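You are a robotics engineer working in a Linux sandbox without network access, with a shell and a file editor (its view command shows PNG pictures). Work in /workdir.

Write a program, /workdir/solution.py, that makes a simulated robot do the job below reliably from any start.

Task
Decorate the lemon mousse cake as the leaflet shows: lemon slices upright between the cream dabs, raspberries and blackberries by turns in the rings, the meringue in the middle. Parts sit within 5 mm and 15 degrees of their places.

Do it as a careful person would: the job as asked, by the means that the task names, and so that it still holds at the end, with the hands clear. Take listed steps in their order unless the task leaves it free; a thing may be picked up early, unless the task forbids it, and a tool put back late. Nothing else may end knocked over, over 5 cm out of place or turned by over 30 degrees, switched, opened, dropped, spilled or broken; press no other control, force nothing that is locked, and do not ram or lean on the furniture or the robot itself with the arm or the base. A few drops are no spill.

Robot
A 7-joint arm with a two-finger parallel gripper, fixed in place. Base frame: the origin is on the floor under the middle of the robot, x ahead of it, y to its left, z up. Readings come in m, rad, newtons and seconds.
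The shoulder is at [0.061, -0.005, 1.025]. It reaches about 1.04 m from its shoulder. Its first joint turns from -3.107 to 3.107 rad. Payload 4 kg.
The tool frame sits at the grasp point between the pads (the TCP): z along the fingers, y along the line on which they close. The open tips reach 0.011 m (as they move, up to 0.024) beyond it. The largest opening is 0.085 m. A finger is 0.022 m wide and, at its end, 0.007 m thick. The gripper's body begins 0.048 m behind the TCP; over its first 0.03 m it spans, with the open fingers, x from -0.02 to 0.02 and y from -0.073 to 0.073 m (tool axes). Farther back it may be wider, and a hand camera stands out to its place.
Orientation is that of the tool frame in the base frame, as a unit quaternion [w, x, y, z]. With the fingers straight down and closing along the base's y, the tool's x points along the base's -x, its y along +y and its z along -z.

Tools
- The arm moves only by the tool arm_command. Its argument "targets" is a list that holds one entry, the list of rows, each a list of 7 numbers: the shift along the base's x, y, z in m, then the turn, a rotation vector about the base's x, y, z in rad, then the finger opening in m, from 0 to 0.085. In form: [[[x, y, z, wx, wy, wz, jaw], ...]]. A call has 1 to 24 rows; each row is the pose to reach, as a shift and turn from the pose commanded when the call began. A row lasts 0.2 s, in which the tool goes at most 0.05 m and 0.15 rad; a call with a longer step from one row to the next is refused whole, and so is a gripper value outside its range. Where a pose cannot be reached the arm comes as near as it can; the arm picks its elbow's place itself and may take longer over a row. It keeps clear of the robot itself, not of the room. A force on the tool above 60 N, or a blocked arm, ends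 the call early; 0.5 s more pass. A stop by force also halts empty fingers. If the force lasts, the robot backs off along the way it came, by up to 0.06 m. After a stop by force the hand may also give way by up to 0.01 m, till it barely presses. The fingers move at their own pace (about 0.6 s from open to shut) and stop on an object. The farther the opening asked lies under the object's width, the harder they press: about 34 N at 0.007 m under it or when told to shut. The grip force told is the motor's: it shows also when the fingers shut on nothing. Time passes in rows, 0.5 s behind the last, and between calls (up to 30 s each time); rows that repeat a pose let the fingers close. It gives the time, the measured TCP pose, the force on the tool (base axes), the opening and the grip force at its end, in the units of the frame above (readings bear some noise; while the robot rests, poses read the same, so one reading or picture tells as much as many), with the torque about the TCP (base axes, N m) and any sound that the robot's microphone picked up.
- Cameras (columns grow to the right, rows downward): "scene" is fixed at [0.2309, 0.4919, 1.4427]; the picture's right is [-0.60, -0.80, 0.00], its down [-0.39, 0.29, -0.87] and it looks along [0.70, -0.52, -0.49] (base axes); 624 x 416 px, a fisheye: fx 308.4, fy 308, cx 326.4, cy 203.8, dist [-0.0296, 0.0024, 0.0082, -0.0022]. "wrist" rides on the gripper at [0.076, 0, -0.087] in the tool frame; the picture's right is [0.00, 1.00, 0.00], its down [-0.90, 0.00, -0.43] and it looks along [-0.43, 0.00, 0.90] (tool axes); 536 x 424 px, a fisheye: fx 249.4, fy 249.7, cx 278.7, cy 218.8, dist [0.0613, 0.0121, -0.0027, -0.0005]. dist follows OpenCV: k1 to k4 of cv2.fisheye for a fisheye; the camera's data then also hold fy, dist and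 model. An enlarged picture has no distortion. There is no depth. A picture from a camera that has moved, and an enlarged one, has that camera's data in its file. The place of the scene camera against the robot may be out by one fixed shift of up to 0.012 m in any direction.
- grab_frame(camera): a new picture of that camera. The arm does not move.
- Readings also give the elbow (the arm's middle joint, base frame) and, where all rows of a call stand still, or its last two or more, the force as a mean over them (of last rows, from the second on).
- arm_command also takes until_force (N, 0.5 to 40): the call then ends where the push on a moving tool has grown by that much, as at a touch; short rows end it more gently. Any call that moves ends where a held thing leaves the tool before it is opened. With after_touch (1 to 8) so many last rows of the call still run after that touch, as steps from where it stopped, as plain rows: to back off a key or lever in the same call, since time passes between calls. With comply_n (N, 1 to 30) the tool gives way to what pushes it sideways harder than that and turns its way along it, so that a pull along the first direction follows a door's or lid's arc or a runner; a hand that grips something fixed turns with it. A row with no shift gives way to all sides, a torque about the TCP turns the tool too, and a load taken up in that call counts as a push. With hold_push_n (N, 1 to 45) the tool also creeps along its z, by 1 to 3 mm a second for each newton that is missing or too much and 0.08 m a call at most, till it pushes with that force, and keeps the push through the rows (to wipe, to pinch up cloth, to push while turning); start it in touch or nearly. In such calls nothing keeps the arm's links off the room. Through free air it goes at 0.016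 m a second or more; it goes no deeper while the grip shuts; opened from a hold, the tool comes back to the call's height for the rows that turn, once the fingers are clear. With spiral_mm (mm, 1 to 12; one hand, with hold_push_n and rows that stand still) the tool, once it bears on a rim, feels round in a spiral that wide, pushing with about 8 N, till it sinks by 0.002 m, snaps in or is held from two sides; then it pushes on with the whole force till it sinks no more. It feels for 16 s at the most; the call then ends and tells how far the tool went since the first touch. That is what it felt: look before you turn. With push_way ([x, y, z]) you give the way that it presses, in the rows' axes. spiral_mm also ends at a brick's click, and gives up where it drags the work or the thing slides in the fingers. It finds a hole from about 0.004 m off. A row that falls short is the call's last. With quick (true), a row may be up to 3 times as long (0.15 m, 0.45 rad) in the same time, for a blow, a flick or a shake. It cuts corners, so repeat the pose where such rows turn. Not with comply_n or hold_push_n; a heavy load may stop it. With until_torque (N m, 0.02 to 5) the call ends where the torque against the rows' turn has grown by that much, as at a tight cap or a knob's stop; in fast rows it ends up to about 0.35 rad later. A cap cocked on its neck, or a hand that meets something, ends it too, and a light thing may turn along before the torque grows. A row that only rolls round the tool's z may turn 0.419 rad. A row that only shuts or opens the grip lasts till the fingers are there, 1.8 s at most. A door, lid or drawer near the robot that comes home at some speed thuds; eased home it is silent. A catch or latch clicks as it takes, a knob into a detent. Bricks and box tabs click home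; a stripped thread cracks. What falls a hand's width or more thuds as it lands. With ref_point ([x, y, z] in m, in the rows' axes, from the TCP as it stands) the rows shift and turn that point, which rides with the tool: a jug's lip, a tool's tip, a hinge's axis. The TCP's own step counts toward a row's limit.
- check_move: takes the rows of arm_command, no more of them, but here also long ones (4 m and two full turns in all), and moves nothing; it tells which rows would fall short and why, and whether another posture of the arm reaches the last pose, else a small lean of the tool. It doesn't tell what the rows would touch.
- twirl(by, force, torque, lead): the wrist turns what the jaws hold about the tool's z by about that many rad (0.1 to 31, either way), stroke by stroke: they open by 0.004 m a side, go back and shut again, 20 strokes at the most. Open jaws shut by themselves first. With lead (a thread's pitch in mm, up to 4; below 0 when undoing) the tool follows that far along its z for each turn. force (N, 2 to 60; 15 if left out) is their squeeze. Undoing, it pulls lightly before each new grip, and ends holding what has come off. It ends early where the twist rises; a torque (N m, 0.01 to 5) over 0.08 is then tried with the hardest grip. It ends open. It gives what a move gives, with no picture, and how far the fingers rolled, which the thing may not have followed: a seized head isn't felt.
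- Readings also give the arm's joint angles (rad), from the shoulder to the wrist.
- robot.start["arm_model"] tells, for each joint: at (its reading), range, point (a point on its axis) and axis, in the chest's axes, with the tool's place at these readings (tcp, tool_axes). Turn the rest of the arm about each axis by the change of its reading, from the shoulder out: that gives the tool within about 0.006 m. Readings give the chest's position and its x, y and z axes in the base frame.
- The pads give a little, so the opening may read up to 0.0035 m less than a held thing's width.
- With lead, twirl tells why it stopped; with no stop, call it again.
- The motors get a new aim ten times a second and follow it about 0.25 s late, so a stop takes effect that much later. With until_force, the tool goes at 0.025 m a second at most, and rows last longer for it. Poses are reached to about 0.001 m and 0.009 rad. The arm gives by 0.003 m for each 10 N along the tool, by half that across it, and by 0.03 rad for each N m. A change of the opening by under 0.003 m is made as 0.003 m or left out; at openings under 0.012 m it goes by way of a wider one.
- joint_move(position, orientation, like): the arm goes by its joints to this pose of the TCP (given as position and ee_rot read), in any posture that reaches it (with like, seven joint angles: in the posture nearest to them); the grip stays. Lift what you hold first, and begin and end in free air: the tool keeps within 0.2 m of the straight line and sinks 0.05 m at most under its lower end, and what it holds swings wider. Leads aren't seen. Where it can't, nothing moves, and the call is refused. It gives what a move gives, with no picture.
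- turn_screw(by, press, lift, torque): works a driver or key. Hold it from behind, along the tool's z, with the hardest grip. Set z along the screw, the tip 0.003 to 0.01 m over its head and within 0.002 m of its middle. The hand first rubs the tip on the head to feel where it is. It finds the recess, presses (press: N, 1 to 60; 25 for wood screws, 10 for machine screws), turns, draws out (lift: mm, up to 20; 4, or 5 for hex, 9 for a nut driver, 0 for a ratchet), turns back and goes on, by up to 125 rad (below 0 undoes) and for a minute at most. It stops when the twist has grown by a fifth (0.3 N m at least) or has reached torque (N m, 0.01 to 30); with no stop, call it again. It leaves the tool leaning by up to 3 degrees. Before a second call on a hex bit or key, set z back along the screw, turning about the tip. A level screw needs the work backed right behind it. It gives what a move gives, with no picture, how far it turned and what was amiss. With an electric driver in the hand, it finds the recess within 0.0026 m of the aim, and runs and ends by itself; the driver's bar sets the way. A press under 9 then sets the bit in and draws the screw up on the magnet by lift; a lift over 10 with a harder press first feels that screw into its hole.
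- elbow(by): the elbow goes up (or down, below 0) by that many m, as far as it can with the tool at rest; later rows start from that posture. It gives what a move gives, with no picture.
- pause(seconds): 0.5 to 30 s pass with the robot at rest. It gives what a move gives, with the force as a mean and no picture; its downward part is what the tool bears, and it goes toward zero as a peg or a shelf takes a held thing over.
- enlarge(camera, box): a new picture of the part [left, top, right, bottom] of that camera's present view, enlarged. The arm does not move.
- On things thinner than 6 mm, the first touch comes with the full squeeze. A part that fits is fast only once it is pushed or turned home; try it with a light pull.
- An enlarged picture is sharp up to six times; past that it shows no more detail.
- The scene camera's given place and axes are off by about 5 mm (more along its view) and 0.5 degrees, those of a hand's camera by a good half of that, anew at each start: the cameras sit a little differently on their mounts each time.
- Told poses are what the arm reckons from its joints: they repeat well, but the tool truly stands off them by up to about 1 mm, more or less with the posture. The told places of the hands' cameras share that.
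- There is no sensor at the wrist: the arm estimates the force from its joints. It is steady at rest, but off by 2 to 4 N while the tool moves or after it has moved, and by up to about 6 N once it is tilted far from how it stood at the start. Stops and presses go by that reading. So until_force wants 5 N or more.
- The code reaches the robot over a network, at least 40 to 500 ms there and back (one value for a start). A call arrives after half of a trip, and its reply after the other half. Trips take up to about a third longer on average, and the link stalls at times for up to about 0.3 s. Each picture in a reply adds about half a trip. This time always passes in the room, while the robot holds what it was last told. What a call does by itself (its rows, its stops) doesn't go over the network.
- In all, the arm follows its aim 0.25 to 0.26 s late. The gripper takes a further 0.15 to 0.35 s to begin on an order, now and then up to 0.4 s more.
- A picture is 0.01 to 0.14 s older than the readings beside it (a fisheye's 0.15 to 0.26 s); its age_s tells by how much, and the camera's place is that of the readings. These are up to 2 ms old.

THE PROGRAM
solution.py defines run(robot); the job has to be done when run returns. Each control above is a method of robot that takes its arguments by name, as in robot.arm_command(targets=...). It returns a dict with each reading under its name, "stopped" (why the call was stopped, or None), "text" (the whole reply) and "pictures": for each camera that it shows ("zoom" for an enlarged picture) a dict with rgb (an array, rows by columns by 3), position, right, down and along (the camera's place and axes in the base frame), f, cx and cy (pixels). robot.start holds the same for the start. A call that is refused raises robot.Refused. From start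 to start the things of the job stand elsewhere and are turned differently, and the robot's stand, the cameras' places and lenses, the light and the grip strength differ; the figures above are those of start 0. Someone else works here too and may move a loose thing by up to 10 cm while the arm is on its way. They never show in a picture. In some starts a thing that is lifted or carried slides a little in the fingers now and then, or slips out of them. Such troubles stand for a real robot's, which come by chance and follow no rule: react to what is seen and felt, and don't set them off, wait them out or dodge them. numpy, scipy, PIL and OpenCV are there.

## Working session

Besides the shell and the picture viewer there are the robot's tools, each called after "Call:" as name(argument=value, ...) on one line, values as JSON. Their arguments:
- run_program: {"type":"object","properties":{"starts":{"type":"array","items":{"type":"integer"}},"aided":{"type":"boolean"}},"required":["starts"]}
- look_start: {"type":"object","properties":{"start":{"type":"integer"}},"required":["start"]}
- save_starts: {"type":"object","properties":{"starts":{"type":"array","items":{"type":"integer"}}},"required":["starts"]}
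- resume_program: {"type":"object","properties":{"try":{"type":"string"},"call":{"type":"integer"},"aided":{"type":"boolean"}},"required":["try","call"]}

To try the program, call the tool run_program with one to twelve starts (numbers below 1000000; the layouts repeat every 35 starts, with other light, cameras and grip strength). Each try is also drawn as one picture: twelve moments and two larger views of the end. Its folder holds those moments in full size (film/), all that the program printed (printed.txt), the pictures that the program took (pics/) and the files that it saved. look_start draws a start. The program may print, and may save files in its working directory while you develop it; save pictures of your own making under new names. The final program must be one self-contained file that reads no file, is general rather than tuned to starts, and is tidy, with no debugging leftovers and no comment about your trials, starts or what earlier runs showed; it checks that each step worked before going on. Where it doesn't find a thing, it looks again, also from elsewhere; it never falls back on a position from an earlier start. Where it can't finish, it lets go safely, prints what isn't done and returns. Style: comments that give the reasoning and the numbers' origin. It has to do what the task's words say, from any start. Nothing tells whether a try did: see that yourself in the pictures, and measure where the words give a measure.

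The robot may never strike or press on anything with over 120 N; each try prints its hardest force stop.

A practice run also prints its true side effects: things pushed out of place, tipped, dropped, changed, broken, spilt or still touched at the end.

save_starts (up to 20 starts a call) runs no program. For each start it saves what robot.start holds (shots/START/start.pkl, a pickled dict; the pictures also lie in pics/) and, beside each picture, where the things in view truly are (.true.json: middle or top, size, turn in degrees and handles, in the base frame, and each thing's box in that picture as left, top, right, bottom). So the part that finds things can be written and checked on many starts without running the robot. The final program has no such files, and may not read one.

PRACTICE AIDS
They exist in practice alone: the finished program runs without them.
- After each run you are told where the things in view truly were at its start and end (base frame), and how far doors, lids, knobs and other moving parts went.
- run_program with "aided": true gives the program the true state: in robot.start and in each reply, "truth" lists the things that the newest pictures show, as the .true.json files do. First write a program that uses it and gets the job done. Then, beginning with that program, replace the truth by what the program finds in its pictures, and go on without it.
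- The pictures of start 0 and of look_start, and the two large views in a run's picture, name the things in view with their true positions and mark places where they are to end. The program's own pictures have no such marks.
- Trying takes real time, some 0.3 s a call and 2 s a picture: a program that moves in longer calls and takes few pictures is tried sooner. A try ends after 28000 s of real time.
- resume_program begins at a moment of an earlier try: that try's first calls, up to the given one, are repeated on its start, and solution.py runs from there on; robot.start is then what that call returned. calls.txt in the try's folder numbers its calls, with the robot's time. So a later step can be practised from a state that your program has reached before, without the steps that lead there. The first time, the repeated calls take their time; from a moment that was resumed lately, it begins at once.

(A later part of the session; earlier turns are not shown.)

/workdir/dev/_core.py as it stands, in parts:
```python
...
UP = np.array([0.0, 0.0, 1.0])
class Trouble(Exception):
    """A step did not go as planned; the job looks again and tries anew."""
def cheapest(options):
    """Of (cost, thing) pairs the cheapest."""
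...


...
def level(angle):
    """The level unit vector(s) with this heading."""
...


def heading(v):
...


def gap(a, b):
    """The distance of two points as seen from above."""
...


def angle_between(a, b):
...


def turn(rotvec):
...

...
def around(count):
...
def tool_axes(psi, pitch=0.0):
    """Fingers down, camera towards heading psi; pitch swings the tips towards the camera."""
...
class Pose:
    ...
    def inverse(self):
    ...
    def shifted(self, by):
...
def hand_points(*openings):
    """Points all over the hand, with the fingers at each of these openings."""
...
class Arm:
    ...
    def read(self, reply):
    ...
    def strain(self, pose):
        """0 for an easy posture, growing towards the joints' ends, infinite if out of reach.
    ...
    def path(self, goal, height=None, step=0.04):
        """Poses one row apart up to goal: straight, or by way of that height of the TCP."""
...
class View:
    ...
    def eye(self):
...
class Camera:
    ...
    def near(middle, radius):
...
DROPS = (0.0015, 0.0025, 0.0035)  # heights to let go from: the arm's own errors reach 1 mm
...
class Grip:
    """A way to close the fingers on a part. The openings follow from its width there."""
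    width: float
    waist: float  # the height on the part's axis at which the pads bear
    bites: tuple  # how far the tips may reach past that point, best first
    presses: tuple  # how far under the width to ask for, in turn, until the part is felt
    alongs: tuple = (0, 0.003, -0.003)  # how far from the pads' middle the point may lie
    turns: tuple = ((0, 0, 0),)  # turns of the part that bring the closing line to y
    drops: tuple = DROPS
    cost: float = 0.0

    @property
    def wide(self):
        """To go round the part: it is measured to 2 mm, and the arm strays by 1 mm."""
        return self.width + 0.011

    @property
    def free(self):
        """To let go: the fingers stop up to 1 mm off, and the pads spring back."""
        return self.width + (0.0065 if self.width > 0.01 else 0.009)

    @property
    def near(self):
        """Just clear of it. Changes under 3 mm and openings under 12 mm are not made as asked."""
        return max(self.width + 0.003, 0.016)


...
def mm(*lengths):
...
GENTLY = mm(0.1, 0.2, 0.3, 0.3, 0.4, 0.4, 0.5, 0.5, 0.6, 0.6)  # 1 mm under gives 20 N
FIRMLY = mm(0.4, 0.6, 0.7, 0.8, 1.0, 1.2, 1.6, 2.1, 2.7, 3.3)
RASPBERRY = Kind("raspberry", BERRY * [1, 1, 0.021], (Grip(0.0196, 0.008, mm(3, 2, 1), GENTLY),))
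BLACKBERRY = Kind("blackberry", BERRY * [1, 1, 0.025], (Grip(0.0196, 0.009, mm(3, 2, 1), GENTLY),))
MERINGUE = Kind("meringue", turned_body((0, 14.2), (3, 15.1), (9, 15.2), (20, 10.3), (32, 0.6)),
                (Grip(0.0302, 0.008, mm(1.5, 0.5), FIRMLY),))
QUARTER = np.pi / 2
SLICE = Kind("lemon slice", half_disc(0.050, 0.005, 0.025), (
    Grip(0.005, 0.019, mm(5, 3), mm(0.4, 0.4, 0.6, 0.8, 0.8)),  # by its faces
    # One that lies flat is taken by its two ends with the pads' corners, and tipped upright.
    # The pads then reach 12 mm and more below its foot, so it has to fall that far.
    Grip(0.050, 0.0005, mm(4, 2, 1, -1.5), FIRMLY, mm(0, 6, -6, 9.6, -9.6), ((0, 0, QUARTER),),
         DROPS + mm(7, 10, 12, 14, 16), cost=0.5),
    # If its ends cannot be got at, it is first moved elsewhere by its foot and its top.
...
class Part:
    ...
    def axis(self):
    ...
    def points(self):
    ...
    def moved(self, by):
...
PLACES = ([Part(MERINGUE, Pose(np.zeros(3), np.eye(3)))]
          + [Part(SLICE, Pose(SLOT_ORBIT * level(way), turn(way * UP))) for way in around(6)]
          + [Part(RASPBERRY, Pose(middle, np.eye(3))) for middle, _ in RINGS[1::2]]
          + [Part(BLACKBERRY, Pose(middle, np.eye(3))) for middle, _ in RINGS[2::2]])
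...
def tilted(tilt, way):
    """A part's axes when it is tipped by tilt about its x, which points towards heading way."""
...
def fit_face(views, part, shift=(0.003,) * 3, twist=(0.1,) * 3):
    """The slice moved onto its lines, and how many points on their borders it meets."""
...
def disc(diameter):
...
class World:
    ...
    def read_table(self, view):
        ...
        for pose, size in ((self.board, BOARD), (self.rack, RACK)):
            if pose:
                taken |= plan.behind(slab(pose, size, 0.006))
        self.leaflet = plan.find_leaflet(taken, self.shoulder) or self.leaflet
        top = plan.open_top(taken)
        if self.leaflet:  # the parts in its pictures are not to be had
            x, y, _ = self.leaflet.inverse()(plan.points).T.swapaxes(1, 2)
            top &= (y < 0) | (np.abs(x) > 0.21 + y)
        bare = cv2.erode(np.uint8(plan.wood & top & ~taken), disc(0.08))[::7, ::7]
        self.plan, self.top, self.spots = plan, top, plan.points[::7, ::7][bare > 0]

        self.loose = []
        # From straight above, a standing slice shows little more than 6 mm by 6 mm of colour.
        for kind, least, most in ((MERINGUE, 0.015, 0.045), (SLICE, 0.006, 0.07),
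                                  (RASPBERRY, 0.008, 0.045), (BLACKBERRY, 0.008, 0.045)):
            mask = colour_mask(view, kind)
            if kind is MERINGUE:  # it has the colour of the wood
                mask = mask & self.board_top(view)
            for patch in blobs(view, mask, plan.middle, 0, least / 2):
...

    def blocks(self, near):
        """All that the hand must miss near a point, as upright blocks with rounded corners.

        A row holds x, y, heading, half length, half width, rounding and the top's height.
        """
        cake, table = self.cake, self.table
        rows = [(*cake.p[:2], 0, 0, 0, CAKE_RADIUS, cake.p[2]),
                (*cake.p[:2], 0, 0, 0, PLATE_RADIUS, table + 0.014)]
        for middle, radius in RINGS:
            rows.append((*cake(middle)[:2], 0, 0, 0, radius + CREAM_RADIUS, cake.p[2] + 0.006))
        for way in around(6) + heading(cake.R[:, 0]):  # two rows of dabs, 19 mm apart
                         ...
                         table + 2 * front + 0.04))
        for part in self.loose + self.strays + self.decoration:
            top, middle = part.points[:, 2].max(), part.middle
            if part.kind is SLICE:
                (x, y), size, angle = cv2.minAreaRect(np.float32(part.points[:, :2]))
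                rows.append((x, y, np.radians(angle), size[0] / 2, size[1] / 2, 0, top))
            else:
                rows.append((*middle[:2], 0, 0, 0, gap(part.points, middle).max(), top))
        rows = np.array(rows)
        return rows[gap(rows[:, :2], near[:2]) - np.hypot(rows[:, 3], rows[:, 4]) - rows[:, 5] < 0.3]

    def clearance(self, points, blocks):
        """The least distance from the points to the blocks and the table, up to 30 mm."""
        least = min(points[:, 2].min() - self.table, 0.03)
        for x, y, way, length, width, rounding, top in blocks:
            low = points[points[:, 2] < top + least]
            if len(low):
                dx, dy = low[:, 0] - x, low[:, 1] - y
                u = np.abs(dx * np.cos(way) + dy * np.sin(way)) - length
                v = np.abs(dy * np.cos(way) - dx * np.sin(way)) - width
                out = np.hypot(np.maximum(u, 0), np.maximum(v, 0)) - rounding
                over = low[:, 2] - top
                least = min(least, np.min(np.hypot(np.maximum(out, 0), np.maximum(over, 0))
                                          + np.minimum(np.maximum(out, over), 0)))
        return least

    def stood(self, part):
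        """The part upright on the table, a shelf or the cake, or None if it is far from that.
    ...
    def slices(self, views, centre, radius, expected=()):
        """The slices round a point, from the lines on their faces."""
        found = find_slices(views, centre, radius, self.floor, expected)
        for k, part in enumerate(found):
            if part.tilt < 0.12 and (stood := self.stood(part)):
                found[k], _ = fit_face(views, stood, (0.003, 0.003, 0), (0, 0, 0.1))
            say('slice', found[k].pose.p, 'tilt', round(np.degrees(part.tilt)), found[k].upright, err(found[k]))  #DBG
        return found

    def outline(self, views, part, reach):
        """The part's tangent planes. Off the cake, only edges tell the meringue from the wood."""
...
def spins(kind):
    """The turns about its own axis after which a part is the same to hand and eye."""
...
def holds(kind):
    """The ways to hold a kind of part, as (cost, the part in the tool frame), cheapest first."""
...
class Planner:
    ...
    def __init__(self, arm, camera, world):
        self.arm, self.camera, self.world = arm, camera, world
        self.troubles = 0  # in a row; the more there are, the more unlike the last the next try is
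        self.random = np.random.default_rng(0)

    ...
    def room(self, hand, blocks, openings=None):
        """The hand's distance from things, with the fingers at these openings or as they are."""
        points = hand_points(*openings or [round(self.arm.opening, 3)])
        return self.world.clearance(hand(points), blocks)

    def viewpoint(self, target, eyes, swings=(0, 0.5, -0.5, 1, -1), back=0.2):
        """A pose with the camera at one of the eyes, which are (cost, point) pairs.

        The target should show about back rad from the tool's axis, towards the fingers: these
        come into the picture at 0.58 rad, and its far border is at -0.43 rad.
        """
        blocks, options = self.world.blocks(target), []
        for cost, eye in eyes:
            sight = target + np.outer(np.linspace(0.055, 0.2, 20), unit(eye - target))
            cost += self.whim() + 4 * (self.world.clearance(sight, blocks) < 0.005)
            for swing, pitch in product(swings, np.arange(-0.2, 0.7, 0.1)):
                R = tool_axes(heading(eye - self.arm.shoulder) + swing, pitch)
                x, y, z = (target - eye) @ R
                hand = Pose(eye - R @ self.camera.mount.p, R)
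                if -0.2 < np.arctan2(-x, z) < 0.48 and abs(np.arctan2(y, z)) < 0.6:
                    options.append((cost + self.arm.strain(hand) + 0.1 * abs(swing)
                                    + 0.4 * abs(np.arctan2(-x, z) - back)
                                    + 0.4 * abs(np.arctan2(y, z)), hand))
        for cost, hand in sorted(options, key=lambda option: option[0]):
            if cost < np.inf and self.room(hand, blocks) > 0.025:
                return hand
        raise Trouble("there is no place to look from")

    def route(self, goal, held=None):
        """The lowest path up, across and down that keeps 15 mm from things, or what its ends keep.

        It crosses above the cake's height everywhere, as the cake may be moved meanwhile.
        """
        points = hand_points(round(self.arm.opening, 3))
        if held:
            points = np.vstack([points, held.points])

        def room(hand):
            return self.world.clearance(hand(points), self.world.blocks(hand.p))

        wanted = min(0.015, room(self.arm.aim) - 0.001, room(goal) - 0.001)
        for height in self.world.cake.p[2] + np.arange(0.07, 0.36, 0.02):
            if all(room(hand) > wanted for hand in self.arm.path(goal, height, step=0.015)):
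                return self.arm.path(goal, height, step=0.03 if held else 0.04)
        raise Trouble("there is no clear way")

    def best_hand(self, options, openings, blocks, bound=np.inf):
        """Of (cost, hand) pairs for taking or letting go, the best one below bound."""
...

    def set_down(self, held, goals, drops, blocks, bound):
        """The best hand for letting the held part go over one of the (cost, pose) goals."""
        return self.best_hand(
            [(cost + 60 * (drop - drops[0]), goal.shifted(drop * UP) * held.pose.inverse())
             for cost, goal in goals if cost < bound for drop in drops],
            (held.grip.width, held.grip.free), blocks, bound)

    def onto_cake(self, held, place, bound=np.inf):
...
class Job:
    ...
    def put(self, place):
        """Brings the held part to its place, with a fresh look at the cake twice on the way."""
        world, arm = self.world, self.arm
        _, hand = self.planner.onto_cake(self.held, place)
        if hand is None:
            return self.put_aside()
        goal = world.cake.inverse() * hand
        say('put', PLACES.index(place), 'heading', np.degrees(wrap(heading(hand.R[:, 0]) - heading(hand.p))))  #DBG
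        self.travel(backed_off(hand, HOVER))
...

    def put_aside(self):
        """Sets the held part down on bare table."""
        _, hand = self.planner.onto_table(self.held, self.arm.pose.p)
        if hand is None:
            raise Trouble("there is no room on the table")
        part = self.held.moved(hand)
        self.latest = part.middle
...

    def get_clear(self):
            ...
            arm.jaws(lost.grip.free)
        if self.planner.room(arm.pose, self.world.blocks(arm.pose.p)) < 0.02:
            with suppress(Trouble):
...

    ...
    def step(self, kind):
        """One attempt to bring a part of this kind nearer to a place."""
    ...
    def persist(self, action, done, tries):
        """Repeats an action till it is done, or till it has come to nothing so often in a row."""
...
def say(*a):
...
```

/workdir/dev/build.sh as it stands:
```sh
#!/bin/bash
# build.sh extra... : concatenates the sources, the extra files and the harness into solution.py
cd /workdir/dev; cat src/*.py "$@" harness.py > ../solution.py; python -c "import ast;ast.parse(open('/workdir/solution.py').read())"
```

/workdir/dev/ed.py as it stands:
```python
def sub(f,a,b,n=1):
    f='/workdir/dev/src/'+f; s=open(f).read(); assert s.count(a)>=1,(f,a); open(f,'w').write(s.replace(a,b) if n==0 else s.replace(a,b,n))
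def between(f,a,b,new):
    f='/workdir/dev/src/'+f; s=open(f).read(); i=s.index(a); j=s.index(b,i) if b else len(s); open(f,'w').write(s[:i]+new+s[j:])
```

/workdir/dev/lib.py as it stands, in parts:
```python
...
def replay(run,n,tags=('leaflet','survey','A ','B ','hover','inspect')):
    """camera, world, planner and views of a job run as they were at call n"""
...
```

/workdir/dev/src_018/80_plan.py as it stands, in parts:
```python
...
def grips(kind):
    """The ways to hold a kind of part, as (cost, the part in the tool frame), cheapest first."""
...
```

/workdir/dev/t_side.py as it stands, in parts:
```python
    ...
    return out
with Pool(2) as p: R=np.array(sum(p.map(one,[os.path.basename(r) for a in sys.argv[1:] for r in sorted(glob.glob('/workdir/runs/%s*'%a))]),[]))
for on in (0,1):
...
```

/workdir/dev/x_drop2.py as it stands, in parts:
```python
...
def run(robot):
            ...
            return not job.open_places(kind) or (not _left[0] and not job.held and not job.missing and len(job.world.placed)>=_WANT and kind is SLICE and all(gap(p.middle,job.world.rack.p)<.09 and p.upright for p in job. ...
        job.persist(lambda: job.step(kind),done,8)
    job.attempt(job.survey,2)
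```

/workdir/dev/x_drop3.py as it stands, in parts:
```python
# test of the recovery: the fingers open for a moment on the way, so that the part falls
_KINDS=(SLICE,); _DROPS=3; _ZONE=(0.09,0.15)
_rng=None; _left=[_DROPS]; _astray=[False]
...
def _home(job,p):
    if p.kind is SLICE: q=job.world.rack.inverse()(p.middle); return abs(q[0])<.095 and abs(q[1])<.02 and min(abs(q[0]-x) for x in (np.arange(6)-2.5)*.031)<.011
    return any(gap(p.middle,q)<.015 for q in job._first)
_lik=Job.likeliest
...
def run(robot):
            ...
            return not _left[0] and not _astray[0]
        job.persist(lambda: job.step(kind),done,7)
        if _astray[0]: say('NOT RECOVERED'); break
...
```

```bash
cd /workdir/dev && python brief.py 022 | grep -v "put [0-9]\|no longer in" | sed 's/the lemon slice/it/; s/ anew [0-9.]*//; s/TROUBLE/T/' | cut -c1-110
```

```text
== 022_start10
[34 54] DROP 0.123
[53 73] LOST 
[92 134] RECOVERED
[109 160] DROP 0.134
[128 180] LOST ([0.325, 0.538, 0.751], 29) ([0.32, 0.546, 0.75], 43)
[139 198] T it cannot be got at
[145 213] T it is not where it seemed
[151 224] slice [0.3146 0.5516 0.7404] tilt 44 False err [ 0.6 -0.7 -0.7] t43
[151 224] grasp True grip 1 cost 3.0186 held [-6.3346 0. 23.0358] lean 2.0826
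[191 290] RECOVERED
[208 321] DROP 0.112
[227 339] LOST ([0.319, 0.544, 0.741], 90) ([0.276, 0.626, 0.741], 90)
[238 359] slice [0.266 0.6181 0.7409] tilt 90 False err [-0.2 -0.1 -0.1] t90
[238 359] grasp False grip 1 cost 6.3122 held [-6.5 0. 22.6642] lean 0.3823
[291 425] T the fingers found nothing
[297 434] aside [0.2364 0.4492 0.7463] tilt 90.0
[315 454] LOST ([0.319, 0.544, 0.741], 90) ([0.276, 0.625, 0.741], 90)
[326 471] T it is not where it seemed
[332 484] slice [0.3087 0.551 0.7403] tilt 90 False err [ 0.5 0.6 -0.7] t90
[332 484] grasp False grip 1 cost 6.8589 held [ 0.5 0. 22.6642] lean 0.4563
[384 550] T the fingers found nothing
[391 560] aside [0.2363 0.4496 0.7463] tilt 90.0
[409 583] LOST ([0.32, 0.544, 0.741], 90) ([0.276, 0.625, 0.741], 90)
[420 604] T it is not where it seemed
[420 604] NOT RECOVERED
== 022_start13
[4 24] UNTANGLE [-0.016 0.38 0.028 1.192 -0.007 1.571 0.012]
[33 72] DROP 0.112
[52 92] LOST ([0.464, 0.488, 0.75], 129)
[63 112] slice [0.4686 0.4801 0.7582] tilt 130 False err [-1.2 -0.2 0.2] t129
[91 151] RECOVERED
[108 178] DROP 0.141
[127 198] LOST ([0.454, 0.496, 0.749], 116) ([0.449, 0.506, 0.748], 56)
[138 217] slice [0.4418 0.4999 0.7542] tilt 116 False err [-1.9 -0.5 -0.4] t116
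[138 217] grasp False grip 1 cost 6.3675 held [ 0.4568 0. 18.9608] lean 11.8147
[156 248] aside [0.2042 0.6237 0.7495] tilt 90.0
[177 287] slice [0.2058 0.6244 0.7424] tilt 90 False err [-0.7 -0.6 0.4] t90
[177 287] T it cannot be got at
[183 298] slice [0.4547 0.4977 0.7411] tilt 56 False err [-1.5 -0.9 0.1] t57
[183 298] grasp True grip 1 cost 2.2527 held [-9.5477 0. 23.1615] lean 50.239
[242 387] RECOVERED
[259 421] DROP 0.122
[278 442] LOST ([0.194, 0.625, 0.742], 90) ([0.443, 0.487, 0.742], 90)
[289 462] slice [0.4485 0.4762 0.7422] tilt 89 False err [-1.4 -0.3 0.4] t90
[289 462] grasp False grip 1 cost 4.2254 held [-9.2654 0. 23.0358] lean 47.4339
[328 523] aside [0.3513 0.4347 0.754 ] tilt 0.0
[378 608] RECOVERED
== 022_start14
[30 53] DROP 0.097
[49 74] LOST ([0.541, 0.514, 0.748], 102)
[88 134] RECOVERED
[105 163] DROP 0.113
[124 184] LOST ([0.541, 0.513, 0.742], 90) ([0.442, 0.498, 0.742], 90)
[163 250] RECOVERED
[180 278] DROP 0.093
[199 298] LOST ([0.541, 0.513, 0.742], 90) ([0.442, 0.498, 0.742], 90) ([0.402, 0.509, 0.752], 173)
[210 320] slice [0.4456 0.4864 0.7419] tilt 89 False err [-0. 0.3 0.2] t90
[210 320] slice [0.4035 0.5082 0.7646] tilt 172 False err [0.3 0.3 0.2] t173
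[210 320] T it cannot be got at
[216 332] slice [0.5527 0.5084 0.7429] tilt 90 False err [0.3 0.5 0.8] t90
[216 332] grasp False grip 2 cost 5.2222 held [ 0. 12.5 22.0965] lean 0.1966
[246 373] LOST ([0.545, 0.515, 0.742], 90) ([0.442, 0.498, 0.742], 90) ([0.402, 0.509, 0.752], 173)
[258 396] slice [0.556 0.5105 0.7425] tilt 90 False err [-0.4 0.6 0.4] t90
[258 396] grasp False grip 2 cost 5.4473 held [ 0. 12.5 23.0965] lean 0.3319
[271 419] aside [0.338 0.4574 0.7454] tilt 90.0
[291 452] slice [0.3378 0.4574 0.7428] tilt 90 False err [-0. 0.7 0.8] t90
[291 452] grasp False grip 1 cost 3.3075 held [-9.3061 -0. 19.5687] lean 54.1439
[307 491] aside [0.2963 0.4152 0.7544] tilt 0.0
[357 574] RECOVERED
== 022_start16
[29 56] DROP 0.125
[31 58] T the cake has been moved
[40 68] LOST 
[78 124] T the fingers found nothing
[87 135] LOST ([0.439, 0.541, 0.753], 1)
[127 208] RECOVERED
[144 239] DROP 0.098
[163 262] LOST ([0.51, 0.6, 0.742], 90)
[202 326] RECOVERED
[208 337] grasp False grip 0 cost 1.2383 held [ 0. 0. 38.4109] lean 0.0
[216 352] aside [0.2343 0.5839 0.7419] tilt 0.0
[219 357] DROP 0.145
[237 380] LOST ([0.51, 0.6, 0.742], 90) ([0.237, 0.602, 0.742], 90)
[248 400] slice [0.248 0.5946 0.7426] tilt 90 False err [ 0.8 -0.2 0.5] t90
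[248 400] grasp False grip 2 cost 5.5418 held [ 0. 12.5 23.0965] lean 0.5815
[262 424] aside [0.1295 0.6257 0.7444] tilt 90.0
[282 461] slice [0.1297 0.6263 0.7423] tilt 90 False err [0.2 0.2 0.3] t90
[282 461] grasp False grip 1 cost 7.054 held [10.1 0. 20.1642] lean 0.551
[291 479] aside [0.2553 0.5626 0.7444] tilt 90.0
[311 516] slice [0.255 0.5625 0.7423] tilt 90 False err [ 0.2 -0.3 0.3] t90
[311 516] grasp False grip 1 cost 7.2989 held [10.1 -0. 20.1642] lean 0.087
[336 559] aside [0.2137 0.6044 0.7444] tilt 90.0
[356 596] slice [0.2136 0.6044 0.7425] tilt 90 False err [ 0.1 -0.6 0.5] t90
[356 596] T it cannot be got at
[362 611] slice [0.498 0.5961 0.7428] tilt 89 False err [ 0. -0.5 1.1] t90
[362 611] grasp False grip 2 cost 6.2195 held [ -6. -12.5 23.0965] lean 11.3483
[371 631] aside [0.4653 0.4995 0.7444] tilt 90.0
[392 670] slice [0.4655 0.4996 0.7424] tilt 90 False err [-0.1 -0.1 0.4] t90
[392 670] grasp False grip 2 cost 5.8377 held [ 6. -12.5 23.0965] lean 0.3536
[400 690] aside [0.4232 0.4574 0.7444] tilt 90.0
[421 727] slice [0.4235 0.4573 0.7424] tilt 89 False err [ 0.3 -0. 0.5] t90
[421 727] grasp False grip 2 cost 5.6618 held [ 0. -12.5 23.0965] lean 0.5469
[430 752] aside [0.3811 0.4573 0.7444] tilt 90.0
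[450 787] slice [0.381 0.4576 0.7419] tilt 90 False err [-0.2 0.4 -0. ] t90
[450 787] grasp False grip 1 cost 4.5652 held [-9.2654 0. 23.0358] lean 47.6484
[480 844] aside [0.3394 0.4576 0.7544] tilt 0.0
[501 885] grasp False grip 0 cost 1.1871 held [ 0. 0. 38.4109] lean 0.0
[509 900] aside [0.381 0.4575 0.7419] tilt 0.0
[529 935] grasp False grip 0 cost 1.1752 held [ 0. 0. 38.4109] lean 0.0
[537 951] aside [0.4023 0.4154 0.7419] tilt 0.0
[557 985] grasp False grip 0 cost 1.1812 held [ 0. 0. 38.4109] lean 0.0
[565 1001] aside [0.4442 0.3945 0.7419] tilt 0.0
[585 1035] grasp False grip 0 cost 1.1828 held [ 0. 0. 38.4109] lean 0.0
[593 1051] aside [0.4022 0.4155 0.7419] tilt 0.0
[613 1085] grasp False grip 0 cost 1.1824 held [ 0. 0. 38.4109] lean 0.0
[621 1101] aside [0.4446 0.3948 0.7419] tilt 0.0
[641 1135] grasp False grip 0 cost 1.1934 held [ 0. 0. 38.4109] lean 0.0
[649 1151] aside [0.4022 0.4366 0.7419] tilt 0.0
[669 1185] grasp False grip 0 cost 1.1796 held [ 0. 0. 38.4109] lean 0.0
[677 1201] aside [0.4441 0.4153 0.7419] tilt 0.0
[691 1224] NOT RECOVERED
== 022_start2
[30 57] DROP 0.109
[49 79] LOST 
[89 146] RECOVERED
[106 177] DROP 0.115
[125 199] LOST ([0.361, 0.36, 0.742], 90)
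[136 223] slice [0.3648 0.3718 0.7422] tilt 90 False err [-0.3 -0. 0.2] t90
[136 223] grasp False grip 1 cost 6.1112 held [ 0.5 0. 20.1642] lean 0.467
[156 258] aside [0.4685 0.4759 0.7444] tilt 90.0
[176 294] slice [0.4687 0.476 0.7427] tilt 90 False err [-0.1 0.2 0.6] t90
[176 294] grasp False grip 1 cost 5.9701 held [-9.1 0. 19.1642] lean 0.5729
[205 338] aside [0.4685 0.4761 0.7444] tilt 90.0
[227 378] slice [0.4695 0.4759 0.7427] tilt 90 False err [-0.3 0.1 0.7] t90
[227 378] grasp False grip 2 cost 4.5719 held [ 0. -12.5 22.0965] lean 0.3817
[246 416] aside [0.4684 0.4762 0.7444] tilt 90.0
[266 449] slice [0.4684 0.4761 0.742 ] tilt 90 False err [-0.4 0.2 -0. ] t90
[266 449] grasp False grip 2 cost 4.7445 held [ 0. -12.5 23.0965] lean 0.2257
[275 471] aside [0.4684 0.4765 0.7444] tilt 90.0
[295 504] slice [0.4687 0.4766 0.7426] tilt 90 False err [-0.1 -0.3 0.6] t90
[295 504] grasp False grip 2 cost 4.5805 held [ 0. -12.5 22.0965] lean 0.4064
[314 540] aside [0.4684 0.476 0.7444] tilt 90.0
[334 574] slice [0.4679 0.4765 0.7427] tilt 90 False err [ 0.1 -0.4 0.7] t90
[334 574] grasp False grip 2 cost 4.5677 held [ 0. -12.5 22.0965] lean 0.2316
[343 596] aside [0.4686 0.4758 0.7444] tilt 90.0
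[364 631] slice [0.4691 0.4758 0.7423] tilt 90 False err [ 0.3 -0.1 0.3] t90
[364 631] grasp False grip 2 cost 4.7288 held [ 0. -12.5 23.0965] lean 0.3991
[383 667] aside [0.4684 0.4759 0.7444] tilt 90.0
[403 700] slice [0.4682 0.4763 0.7424] tilt 90 False err [ 0.4 -0.6 0.3] t90
[403 700] grasp False grip 2 cost 4.7277 held [ 0. -12.5 23.0965] lean 0.2769
[413 725] aside [0.4688 0.476 0.7444] tilt 90.0
[433 758] slice [0.4688 0.4768 0.7426] tilt 90 False err [-0. -0.1 0.5] t90
[433 758] T it cannot be got at
[439 774] slice [0.4687 0.477 0.7425] tilt 91 False err [-0.1 0.1 0.3] t90
[439 774] T it cannot be got at
[445 790] T it is not where it seemed
[451 802] slice [0.4687 0.4765 0.7419] tilt 90 False err [-0.1 -0.4 -0.1] t90
[451 802] T it cannot be got at
[457 821] T it is not where it seemed
[501 906] RECOVERED
[518 940] DROP 0.095
[537 961] LOST ([0.475, 0.466, 0.742], 90) ([0.548, 0.44, 0.742], 90)
[548 985] T it is not where it seemed
[554 1000] NOT RECOVERED
== 022_start4
[30 49] DROP 0.145
[49 68] LOST 
[60 87] grasp True grip 1 cost 1.4027 held [ 0. 0. 23.1642] lean 0.0
[124 170] RECOVERED
[139 195] T a move ended early: stopped in row 6: the held thing left the tool; the commanded pose is now the 
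[148 204] LOST ([0.366, 0.49, 0.748], 115)
[169 239] T a move ended early: stopped in row 4: the held thing left the tool; the commanded pose is now the 
[178 248] LOST ([0.366, 0.49, 0.748], 115)
```

```bash
cd /workdir/dev && cat x_touch.py | head -40; for r in 022_start4:60:125 022_start13:289:329 022_start14:216:246 022_start4:125:181; do IFS=: read a b c <<< $r; echo == $r; awk -F'[][ ]' -v b=$b -v c=$c '$2>=b && $2<=c' ../runs/$a/out.txt | grep "close\|lifted\|grasp\|TROUB" | cut -c1-130; done
```

```text
def run(robot):
    job=Job(robot); job.get_bearings(); job.survey(); w=job.world; arm=job.arm
    sp=w.spots[np.abs(gap(w.spots,arm.shoulder)-0.55)<0.05]
    def room(s): return w.clearance(s[None]+0.03*UP,w.blocks(s)),min(gap(b[:2],s[:2])-np.hypot(b[3],b[4])-b[5] for b in w.blocks(s))
    spot=max(sp,key=lambda s:room(s)[1]); say('spot',spot,room(spot))
    for pitch in (0,0.4,0.785):
        best=None
        for psi in around(12):
            R=tool_axes(psi,pitch); tip=tip_depth(0.02)
            h=Pose(spot-R@[-0.011,0,tip]+0.003*UP,R); c=arm.strain(h)+10*(job.planner.room(backed_off(h,.02),0.02,w.blocks(spot))<0.015)
            if best is None or c<best[0]: best=c,h
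        h=best[1]; job.travel(backed_off(h,0.04),0.02); arm.move(h,step=0.01)
        for k in range(16):
            arm.command([h.shifted(-0.0005*k*UP)]*3); r=_LOG[-1]['reply']
            low=arm.pose(np.array([-0.011,0,tip_depth(arm.width)]))[2]-w.table
            say(pitch,'corner over table %.1f'%(low*1e3),'cmd %.1f'%(3-0.5*k),np.array(r['contact_force']))
            if k==0: f0=r['contact_force'][2]
            if abs(r['contact_force'][2]-f0)>7: break
        arm.move(backed_off(h,0.06))
== 022_start4:60:125
[60 87] grasp True grip 1 cost 1.4027 anew 0.0209 held [ 0.      0.     23.1642] lean 0.0
[68 104] close 0.0496 0.0491 [0.0, 0.0, 0.0, 0.1]
[73 109] close 0.0494 0.0491 [0.2, 0.1, 0.0, 0.0]
[78 115] close 0.0493 0.0491 [0.0, 0.0, 0.1, 0.0]
[83 120] close 0.0492 0.0491 [0.0, 0.1, 0.0, 0.1]
[88 126] close 0.049 0.0491 [0.0, 0.1, 0.1, 0.1]
[93 131] close 0.0488 0.0491 [0.1, 0.0, 0.1, 0.1]
[98 137] close 0.0484 0.0488 [0.6, 0.1, 0.1, 1.0]
[103 142] close 0.0479 0.0484 [0.8, 1.4, 0.4, 1.0]
[103 142] closed err [-0.6 -0.1  1.3] t0
[104 144] lifted err [-0.5  0.3  1. ] t0
== 022_start13:289:329
[289 462] grasp False grip 1 cost 4.2254 anew 0.064 held [-9.2654  0.     23.0358] lean 47.4339
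[297 485] close 0.0496 0.0493 [0.1, 0.1, 0.0, 0.0]
[302 491] close 0.0494 0.0493 [0.0, 0.2, 0.1, 0.0]
[307 497] close 0.0493 0.0493 [0.0, 0.0, 0.0, 0.2]
[312 503] close 0.0492 0.0493 [0.2, 0.1, 0.1, 0.0]
[317 509] close 0.049 0.0493 [0.0, 0.1, 0.1, 0.1]
[322 515] close 0.0488 0.0493 [0.0, 0.1, 0.0, 0.0]
[327 521] close 0.0484 0.049 [0.6, 0.4, 1.1, 0.6]
[327 521] closed err [-1.3 -0.1 -0.6] t90
[328 523] lifted err [-0.9 -0.2 -0.2] t90
== 022_start14:216:246
[216 332] grasp False grip 2 cost 5.2222 anew 0.1308 held [ 0.     12.5    22.0965] lean 0.1966
[223 347] close 0.0246 0.025 [0.1, 0.0, 0.0, 0.1]
[228 353] close 0.0244 0.0246 [1.1, 1.6, 1.3, 0.8]
[228 353] closed err [ 0.8  0.8 -0.4] t90
[237 364] TROUBLE the lemon slice is no longer in the fingers at [0.5414 0.5134 0.8051] side lemon slice
== 022_start4:125:181
[130 181] grasp True grip 0 cost 0.0316 anew 0.0263 held [ 0.      0.     38.4109] lean 0.0
[137 192] close 0.0046 0.0049 [2.6, 3.1, 3.0, 2.3]
[137 192] closed err [-0.1 -0.1  0.2] t1
[138 194] lifted err [-0.1  0.1  0.8] t1
[139 195] TROUBLE a move ended early: stopped in row 6: the held thing left the tool; the commanded pose is now the measured one a
[160 226] grasp True grip 0 cost 0.0345 anew 0.0263 held [ 0.      0.     38.4109] lean 0.0
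[167 237] close 0.0046 0.0049 [3.4, 3.2, 3.2, 3.5]
[167 237] closed err [0.  0.8 0.4] t0
[168 238] lifted err [0.  0.1 1.1] t0
[169 239] TROUBLE a move ended early: stopped in row 4: the held thing left the tool; the commanded pose is now the measured one a
```

```bash
cd /workdir/runs && for f in $(grep -l "corner over" */out.txt); do echo $f; grep "corner over" $f | awk '{print $3,$7,$9,$NF}' | tr -d ']' | awk '{if($1!=p){printf "\n%s: ",$1; p=$1} printf "(%s %s) ",$2,$4}'; echo; done
```

```text
013_start0/out.txt
(2.7 0.3) (2.6 0.3) (2.4 0.2) (1.5 -0.1) (1.6 -0.1) (0.3 -0.4) (-0.7 -0.7) (-0.6 -0.1) (-1.0 1.5) (-1.0 2.5) (-1.0 2.6) (-0.9 3.4) (-1.0 4.8) (-1.0 6.4) (-1.0 ) 
0.4: (2.3 -0.2) (2.2 -0.2) (1.2 0.7) (1.2 -0.1) (0.1 -0.3) (0.3 -1.2) (0.2 -1.5) (-0.8 -1.1) (-0.7 -1.2) (-1.0 0.7) (-1.0 1.1) (-1.0 3.6) (-1.0 5.2) (-1.0 6.9) 
0.785: (2.6 -0.3) (1.5 ) (1.6 0.2) (1.5 0.2) (0.6 -0.5) (0.7 -0.5) (0.7 -0.7) (-0.8 -0.3) (-0.8 -0.2) (-0.8 1.7) (-0.8 3.9) (-0.8 4.1) (-0.8 5.2) (-0.8 6.8) 
```

```bash
cd /workdir/dev && cp -r src src_022 && cat > /tmp/e.py <<'EOF'
from ed import *
# blocks: all of them; clearance picks the near ones itself
sub('70_table.py','''    def blocks(self, near):
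        """All that the hand must miss near a point, as upright blocks with rounded corners.
''','''    def blocks(self):
        """All that the hand must miss, as upright blocks with rounded corners.
''')
sub('70_table.py','''        rows = np.array(rows)
        return rows[gap(rows[:, :2], near[:2]) - np.hypot(rows[:, 3], rows[:, 4]) - rows[:, 5] < 0.3]
''','''        return np.array(rows)
''')
sub('70_table.py','''        for x, y, way, length, width, rounding, top in blocks:
            low = points[points[:, 2] < top + least]
            if len(low):
''','''        low = points[points[:, 2] < blocks[:, 6].max() + least]
        reach = np.hypot(blocks[:, 3], blocks[:, 4]) + blocks[:, 5] + 0.03
        outside = np.maximum(points.min(0)[:2] - blocks[:, :2], blocks[:, :2] - points.max(0)[:2])
        for x, y, way, length, width, rounding, top in blocks[outside.max(1) < reach]:
            low = points[points[:, 2] < top + least]
            if len(low):
''')
sub('70_table.py','''        low = points[points[:, 2] < blocks[:, 6].max() + least]
''','')
sub('70_table.py','''                found[k], _ = fit_face(views, stood, (0.003, 0.003, 0), (0, 0, 0.1))
''','''                found[k], _ = fit_face(views, stood, (0.003, 0.003, 0), (0, 0, 0.1))
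            else:  # a grip on one that lies flat needs its height over the table to 1 mm
                sunk = max(self.table - part.points[:, 2].min(), 0)
                found[k] = Part(SLICE, part.pose.shifted(sunk * UP))
''')
sub('70_table.py','''        bare = cv2.erode(np.uint8(plan.wood & top & ~taken), disc(0.08))[::7, ::7]
        self.plan, self.top, self.spots = plan, top, plan.points[::7, ::7][bare > 0]
''','''        bare = cv2.erode(np.uint8(plan.wood & top & ~taken), disc(0.08)) > 0
        handy = np.abs(gap(plan.points, self.shoulder) - 0.52) < 0.16
        self.plan, self.top = plan, top
        self.spots = plan.points[::14, ::14][(bare & handy)[::14, ::14]]
''')
sub('60_parts.py','''    drops: tuple = DROPS
''','''    fall: float = DROPS[-1]  # the greatest height from which it may be let go over the table
''')
sub('60_parts.py','''         DROPS + mm(7, 10, 12, 14, 16), cost=0.5),''','''         fall=0.016, cost=0.5),''')
sub('60_parts.py','FIRMLY = mm(0.4, 0.6, 0.7, 0.8, 1.0, 1.2, 1.6, 2.1, 2.7, 3.3)','FIRMLY = mm(0.4, 0.6, 0.8, 1.1, 1.5, 2.0, 2.5, 3.0)')
s=open('src/80_plan.py').read()
s=s.replace('self.world.blocks(target), []','self.world.blocks(), []')
s=s.replace('''        points = hand_points(round(self.arm.opening, 3))
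        if held:''','''        points, blocks = hand_points(round(self.arm.opening, 3)), self.world.blocks()
        if held:''').replace('self.world.clearance(hand(points), self.world.blocks(hand.p))','self.world.clearance(hand(points), blocks)')
open('src/80_plan.py','w').write(s)
sub('90_job.py','self.world.blocks(arm.pose.p)','self.world.blocks()')
between('80_plan.py','    def set_down(',None,'''    def onto_cake(self, held, place, blocks, bound=np.inf):
        """The best hand for letting the held part go over its place."""
        goal = self.world.cake * place.pose
        return self.best_hand(
            [(60 * (drop - DROPS[0]), (goal * spin).shifted(drop * UP) * held.pose.inverse())
             for spin, drop in product(spins(held.kind), DROPS)],
            (held.grip.width, held.grip.free), blocks, bound)

    def sites(self, near, blocks):
        """Frames on bare table as (cost, further cost if a part lies there along y, frame).

        To stand up a part that lies, the hand has to lean over its top by 50 degrees.
        """
        sites = []
        for spot, way in product(self.world.spots, around(12)):
            hand = Pose(spot + 0.035 * UP, tool_axes(way - QUARTER, 0.9))  # 13 mm above its grip
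            later = self.arm.strain(hand)
            if later == np.inf or self.room(hand, blocks, (0.06,)) < 0.013:
                later = 5
            sites.append((0.5 * gap(spot, near), later, Pose(spot, turn(way * UP))))
        return sites

    def onto_table(self, held, sites, blocks, bound=np.inf):
        """The best hand for standing the held part on the table, or else for laying it there."""
        if held.kind is SLICE:
            rests = [(0, np.eye(3))] + [(3, tilted(-QUARTER, 0.0) @ spin.R) for spin in spins(SLICE)]
        else:
            # A berry rights itself from up to 40 degrees (its foot's radius over its middle's
            # height). Tipping it this way brings the hand nearer to the plumb line.
            upright = turn(-heading(-np.sign(held.axis[0]) * held.pose.R[1]) * UP)
            rests = [(cost, tilted(-lean, 0.0) @ turn(np.pi * UP) @ upright)
                     for cost, lean in ((0, 0), (0.15, 0.2), (0.4, 0.4), (3, QUARTER))]
        options, openings = [], (held.grip.width, held.grip.free)
        for cost, R in rests:
            hand = Pose(-(held.kind.body @ R.T)[:, 2].min() * UP, R) * held.pose.inverse()
            drop = max(DROPS[0], 0.001 - hand(hand_points(*openings))[:, 2].min())
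            if drop <= held.grip.fall:
                options += [(cost + 60 * drop + far + later * (cost > 1), frame * hand.shifted(drop * UP))
                            for far, later, frame in sites]
        return self.best_hand(options, openings, blocks, bound)

    def grasp(self, part, place):
        """The hand at the part, its grip, and whether the part can go straight to its place."""
        blocks, sites = self.world.blocks(), None
        # By way of the table the part can be taken anew, but that is a second chance to drop it.
        anew = 10.0
        for cost, held in holds(part.kind):
            if cost < anew:
                anew = min(anew, cost + self.onto_cake(held, place, blocks, anew - cost)[0])
        # The lean of a round part that has fallen is known too roughly for the straight way.
        ways = ((True, 0), (False, anew + 0.15 + self.detours))[not (part.upright or part.kind is SLICE):]
        best = np.inf, None
        for (direct, detour), (cost, held) in product(ways, holds(part.kind)):
            if detour + cost < best[0]:
                take, hand = self.best_hand(
                    [(detour + cost, part.pose * spin * held.pose.inverse())
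                     for spin in spins(part.kind)],
                    (held.grip.wide, held.grip.width), blocks, best[0])
                if hand and direct:
                    leave, _ = self.onto_cake(held, place, blocks, best[0] - take)
                elif hand:
                    sites = sites or self.sites(part.middle, blocks)
                    leave, _ = self.onto_table(held, sites, blocks, best[0] - take)
                if hand:
                    best = cheapest([best, (take + leave, (hand, held.grip, direct))])
        if best[1] is None:
            raise Trouble(f"the {part.kind.name} cannot be got at")
        say('grasp', best[1][2], 'grip', part.kind.grips.index(best[1][1]), 'cost', best[0], 'anew', anew, 'held', (best[1][0].inverse() * part.pose).p * 1e3, 'lean', np.degrees(angle_between(best[1][0].R[:, 2], -UP)))  #DBG
        return best[1]

''')
sub('80_plan.py','''        self.random = np''','''        self.detours = 0   # how often parts have been set aside since one was last placed
        self.random = np''')
sub('90_job.py','''        _, hand = self.planner.onto_cake(self.held, place)
        if hand is None:
            return self.put_aside()
''','''        _, hand = self.planner.onto_cake(self.held, place, world.blocks())
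        if hand is None:
            return self.put_aside()
        self.planner.detours = 0
''')
sub('90_job.py','''        _, hand = self.planner.onto_table(self.held, self.arm.pose.p)
        if hand is None:
            raise Trouble("there is no room on the table")
''','''        planner, blocks = self.planner, self.world.blocks()
        _, hand = planner.onto_table(self.held, planner.sites(self.arm.pose.p, blocks), blocks)
        if hand is None:
            raise Trouble("there is no room on the table")
        planner.detours += 1
''')
EOF
PYTHONPATH=. python /tmp/e.py; cat > t_chain.py <<'EOF'
from lib import *
import _core,sys,time,collections
from multiprocessing import Pool
KIND={'s':SLICE,'r':RASPBERRY,'b':BLACKBERRY,'m':MERINGUE}[sys.argv[1]]; N=int(sys.argv[2])
def one(run):
    cam,w,P,V=replay(run,12,('leaflet','survey')); rng=np.random.default_rng(1); out=[]; base=w.loose[:]
    for k in range(N):
        w.loose=[p for p in base if p.kind is not KIND or KIND is SLICE]; w.strays=[]
        home=w.rack.p if KIND is SLICE else w.board.p
        for _ in range(200):
            c=w.cake.p+rng.uniform(.118,.2)*level(heading(home-w.cake.p)+rng.uniform(-.9,.9)); c[2]=w.table
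            R=tilted({SLICE:QUARTER,MERINGUE:2.0}.get(KIND,1.4) if rng.random()<.8 else 0,rng.uniform(0,7))
            p=Part(KIND,Pose(c-R@KIND.middle,R)); p=Part(KIND,p.pose.shifted((w.table-p.points[:,2].min())*UP))
            if w.clearance(p.points+.001*UP,w.blocks())>0.0005: break
        place=[q for q in PLACES if q.kind is KIND]; place=place[rng.integers(len(place))]
        seq=''; P.detours=0; P.troubles=0; t0=time.time(); r0=gap(p.middle,w.cake.p); u=p.upright
        for _ in range(6):
            try: hand,grip,direct=P.grasp(p,place)
            except Trouble: seq+='X'; break
            seq+=str(KIND.grips.index(grip))
            if direct: seq+='!'; break
            held=Part(KIND,hand.inverse()*p.pose,grip); b=w.blocks()
            _,h=P.onto_table(held,P.sites(hand.p,b),b); P.detours+=1
            if h is None: seq+='?'; break
            p=held.moved(h); p=Part(KIND,p.pose.shifted((w.table-p.points[:,2].min())*UP))
            p=w.stood(p) or p
        out.append((('U' if u else 'F')+seq,round(float(r0),3),round(time.time()-t0,1),run,len(w.spots)))
    return out
runs=[os.path.basename(r) for a in sys.argv[3:] for r in sorted(glob.glob('/workdir/runs/%s*'%a))]
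with Pool(2) as p: R=sum(p.map(one,runs,1),[])
print(collections.Counter(r[0] for r in R).most_common()); print('time',np.percentile([r[2] for r in R],[50,90,100]),'spots',sorted({r[4] for r in R}))
print([r[:4] for r in R if not r[0].endswith('!')][:25])
EOF
time timeout 560 python t_chain.py s 4 022 019
```

```text
multiprocessing.pool.RemoteTraceback: 
"""
Traceback (most recent call last):
  File "/workdir/dev/t_chain.py", line 9, in one
    home=w.rack.p if KIND is SLICE else w.board.p
         ^^^^^^^^
AttributeError: 'NoneType' object has no attribute 'p'
"""

The above exception was the direct cause of the following exception:

Traceback (most recent call last):
  File "/workdir/dev/t_chain.py", line 30, in <module>
    with Pool(2) as p: R=sum(p.map(one,runs,1),[])
                             ~~~~~^^^^^^^^^^^^
AttributeError: 'NoneType' object has no attribute 'p'

real	0m55.701s
user	1m47.109s
sys	0m0.645s
```

```bash
cd /workdir/dev && cat > /tmp/e.py <<'EOF'
from ed import *
sub('80_plan.py','''            upright = turn(-heading(-np.sign(held.axis[0]) * held.pose.R[1]) * UP)
            rests = [(cost, tilted(-lean, 0.0) @ turn(np.pi * UP) @ upright)
''','''            spin = turn(-heading(np.sign(held.axis[0]) * held.pose.R[1]) * UP)
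            rests = [(cost, tilted(-lean, 0.0) @ spin)
''')
EOF
PYTHONPATH=. python /tmp/e.py; sed -i 's/replay(run,12,/replay(run,26,/' t_chain.py; time timeout 560 python t_chain.py s 4 022 019
```

```text
[('F210!', 18), ('U0!', 9), ('F10!', 8), ('F110!', 1)]
time [3.7  7.45 8.7 ] spots [23, 27, 32, 34, 41, 55, 58, 67]
[]
real	1m25.930s
user	2m33.639s
sys	0m0.539s
```

```bash
cd /workdir/dev && time timeout 280 python t_chain.py b 3 022; time timeout 280 python t_chain.py m 3 022
```

```text
[('F00!', 16), ('FX', 1), ('F000!', 1)]
time [3.   3.83 4.9 ] spots [23, 27, 32, 41, 55]
[('FX', 0.16, 1.5, '022_start16')]
[('U0!', 6), ('F000!', 6), ('F00!', 5), ('FX', 1)]
time [1.8  2.86 3.5 ] spots [23, 27, 32, 41, 55]
[('FX', 0.16, 0.5, '022_start16')]
real	0m32.096s
user	1m2.147s
sys	0m0.353s

real	0m17.847s
user	0m34.208s
sys	0m0.327s
```

```bash
cd /workdir/dev && python - <<'EOF'
s=open('x_drop3.py').read()
a=s.index("    if p.kind is SLICE: q=job"); b=s.index("    return any(gap(p.middle,q)")
s=s[:a]+"""    if p.kind is SLICE: return _astray[0]=='rack' and 0 or any(gap(p.middle,q)<.018 for q in job._first)
"""+s[b:]
s=s.replace("_astray[0]=='rack' and 0 or ","")
s=s.replace("_DROPS=3; _ZONE=(0.09,0.15)","_DROPS=3; _ZONE=(0.10,0.16)")
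s=s.replace("job.persist(lambda: job.step(kind),done,7)","job.persist(lambda: job.step(kind),done,8)")
open('x_drop3.py','w').write(s)
EOF
./build.sh x_drop3.py
```

```text
(no output)
```

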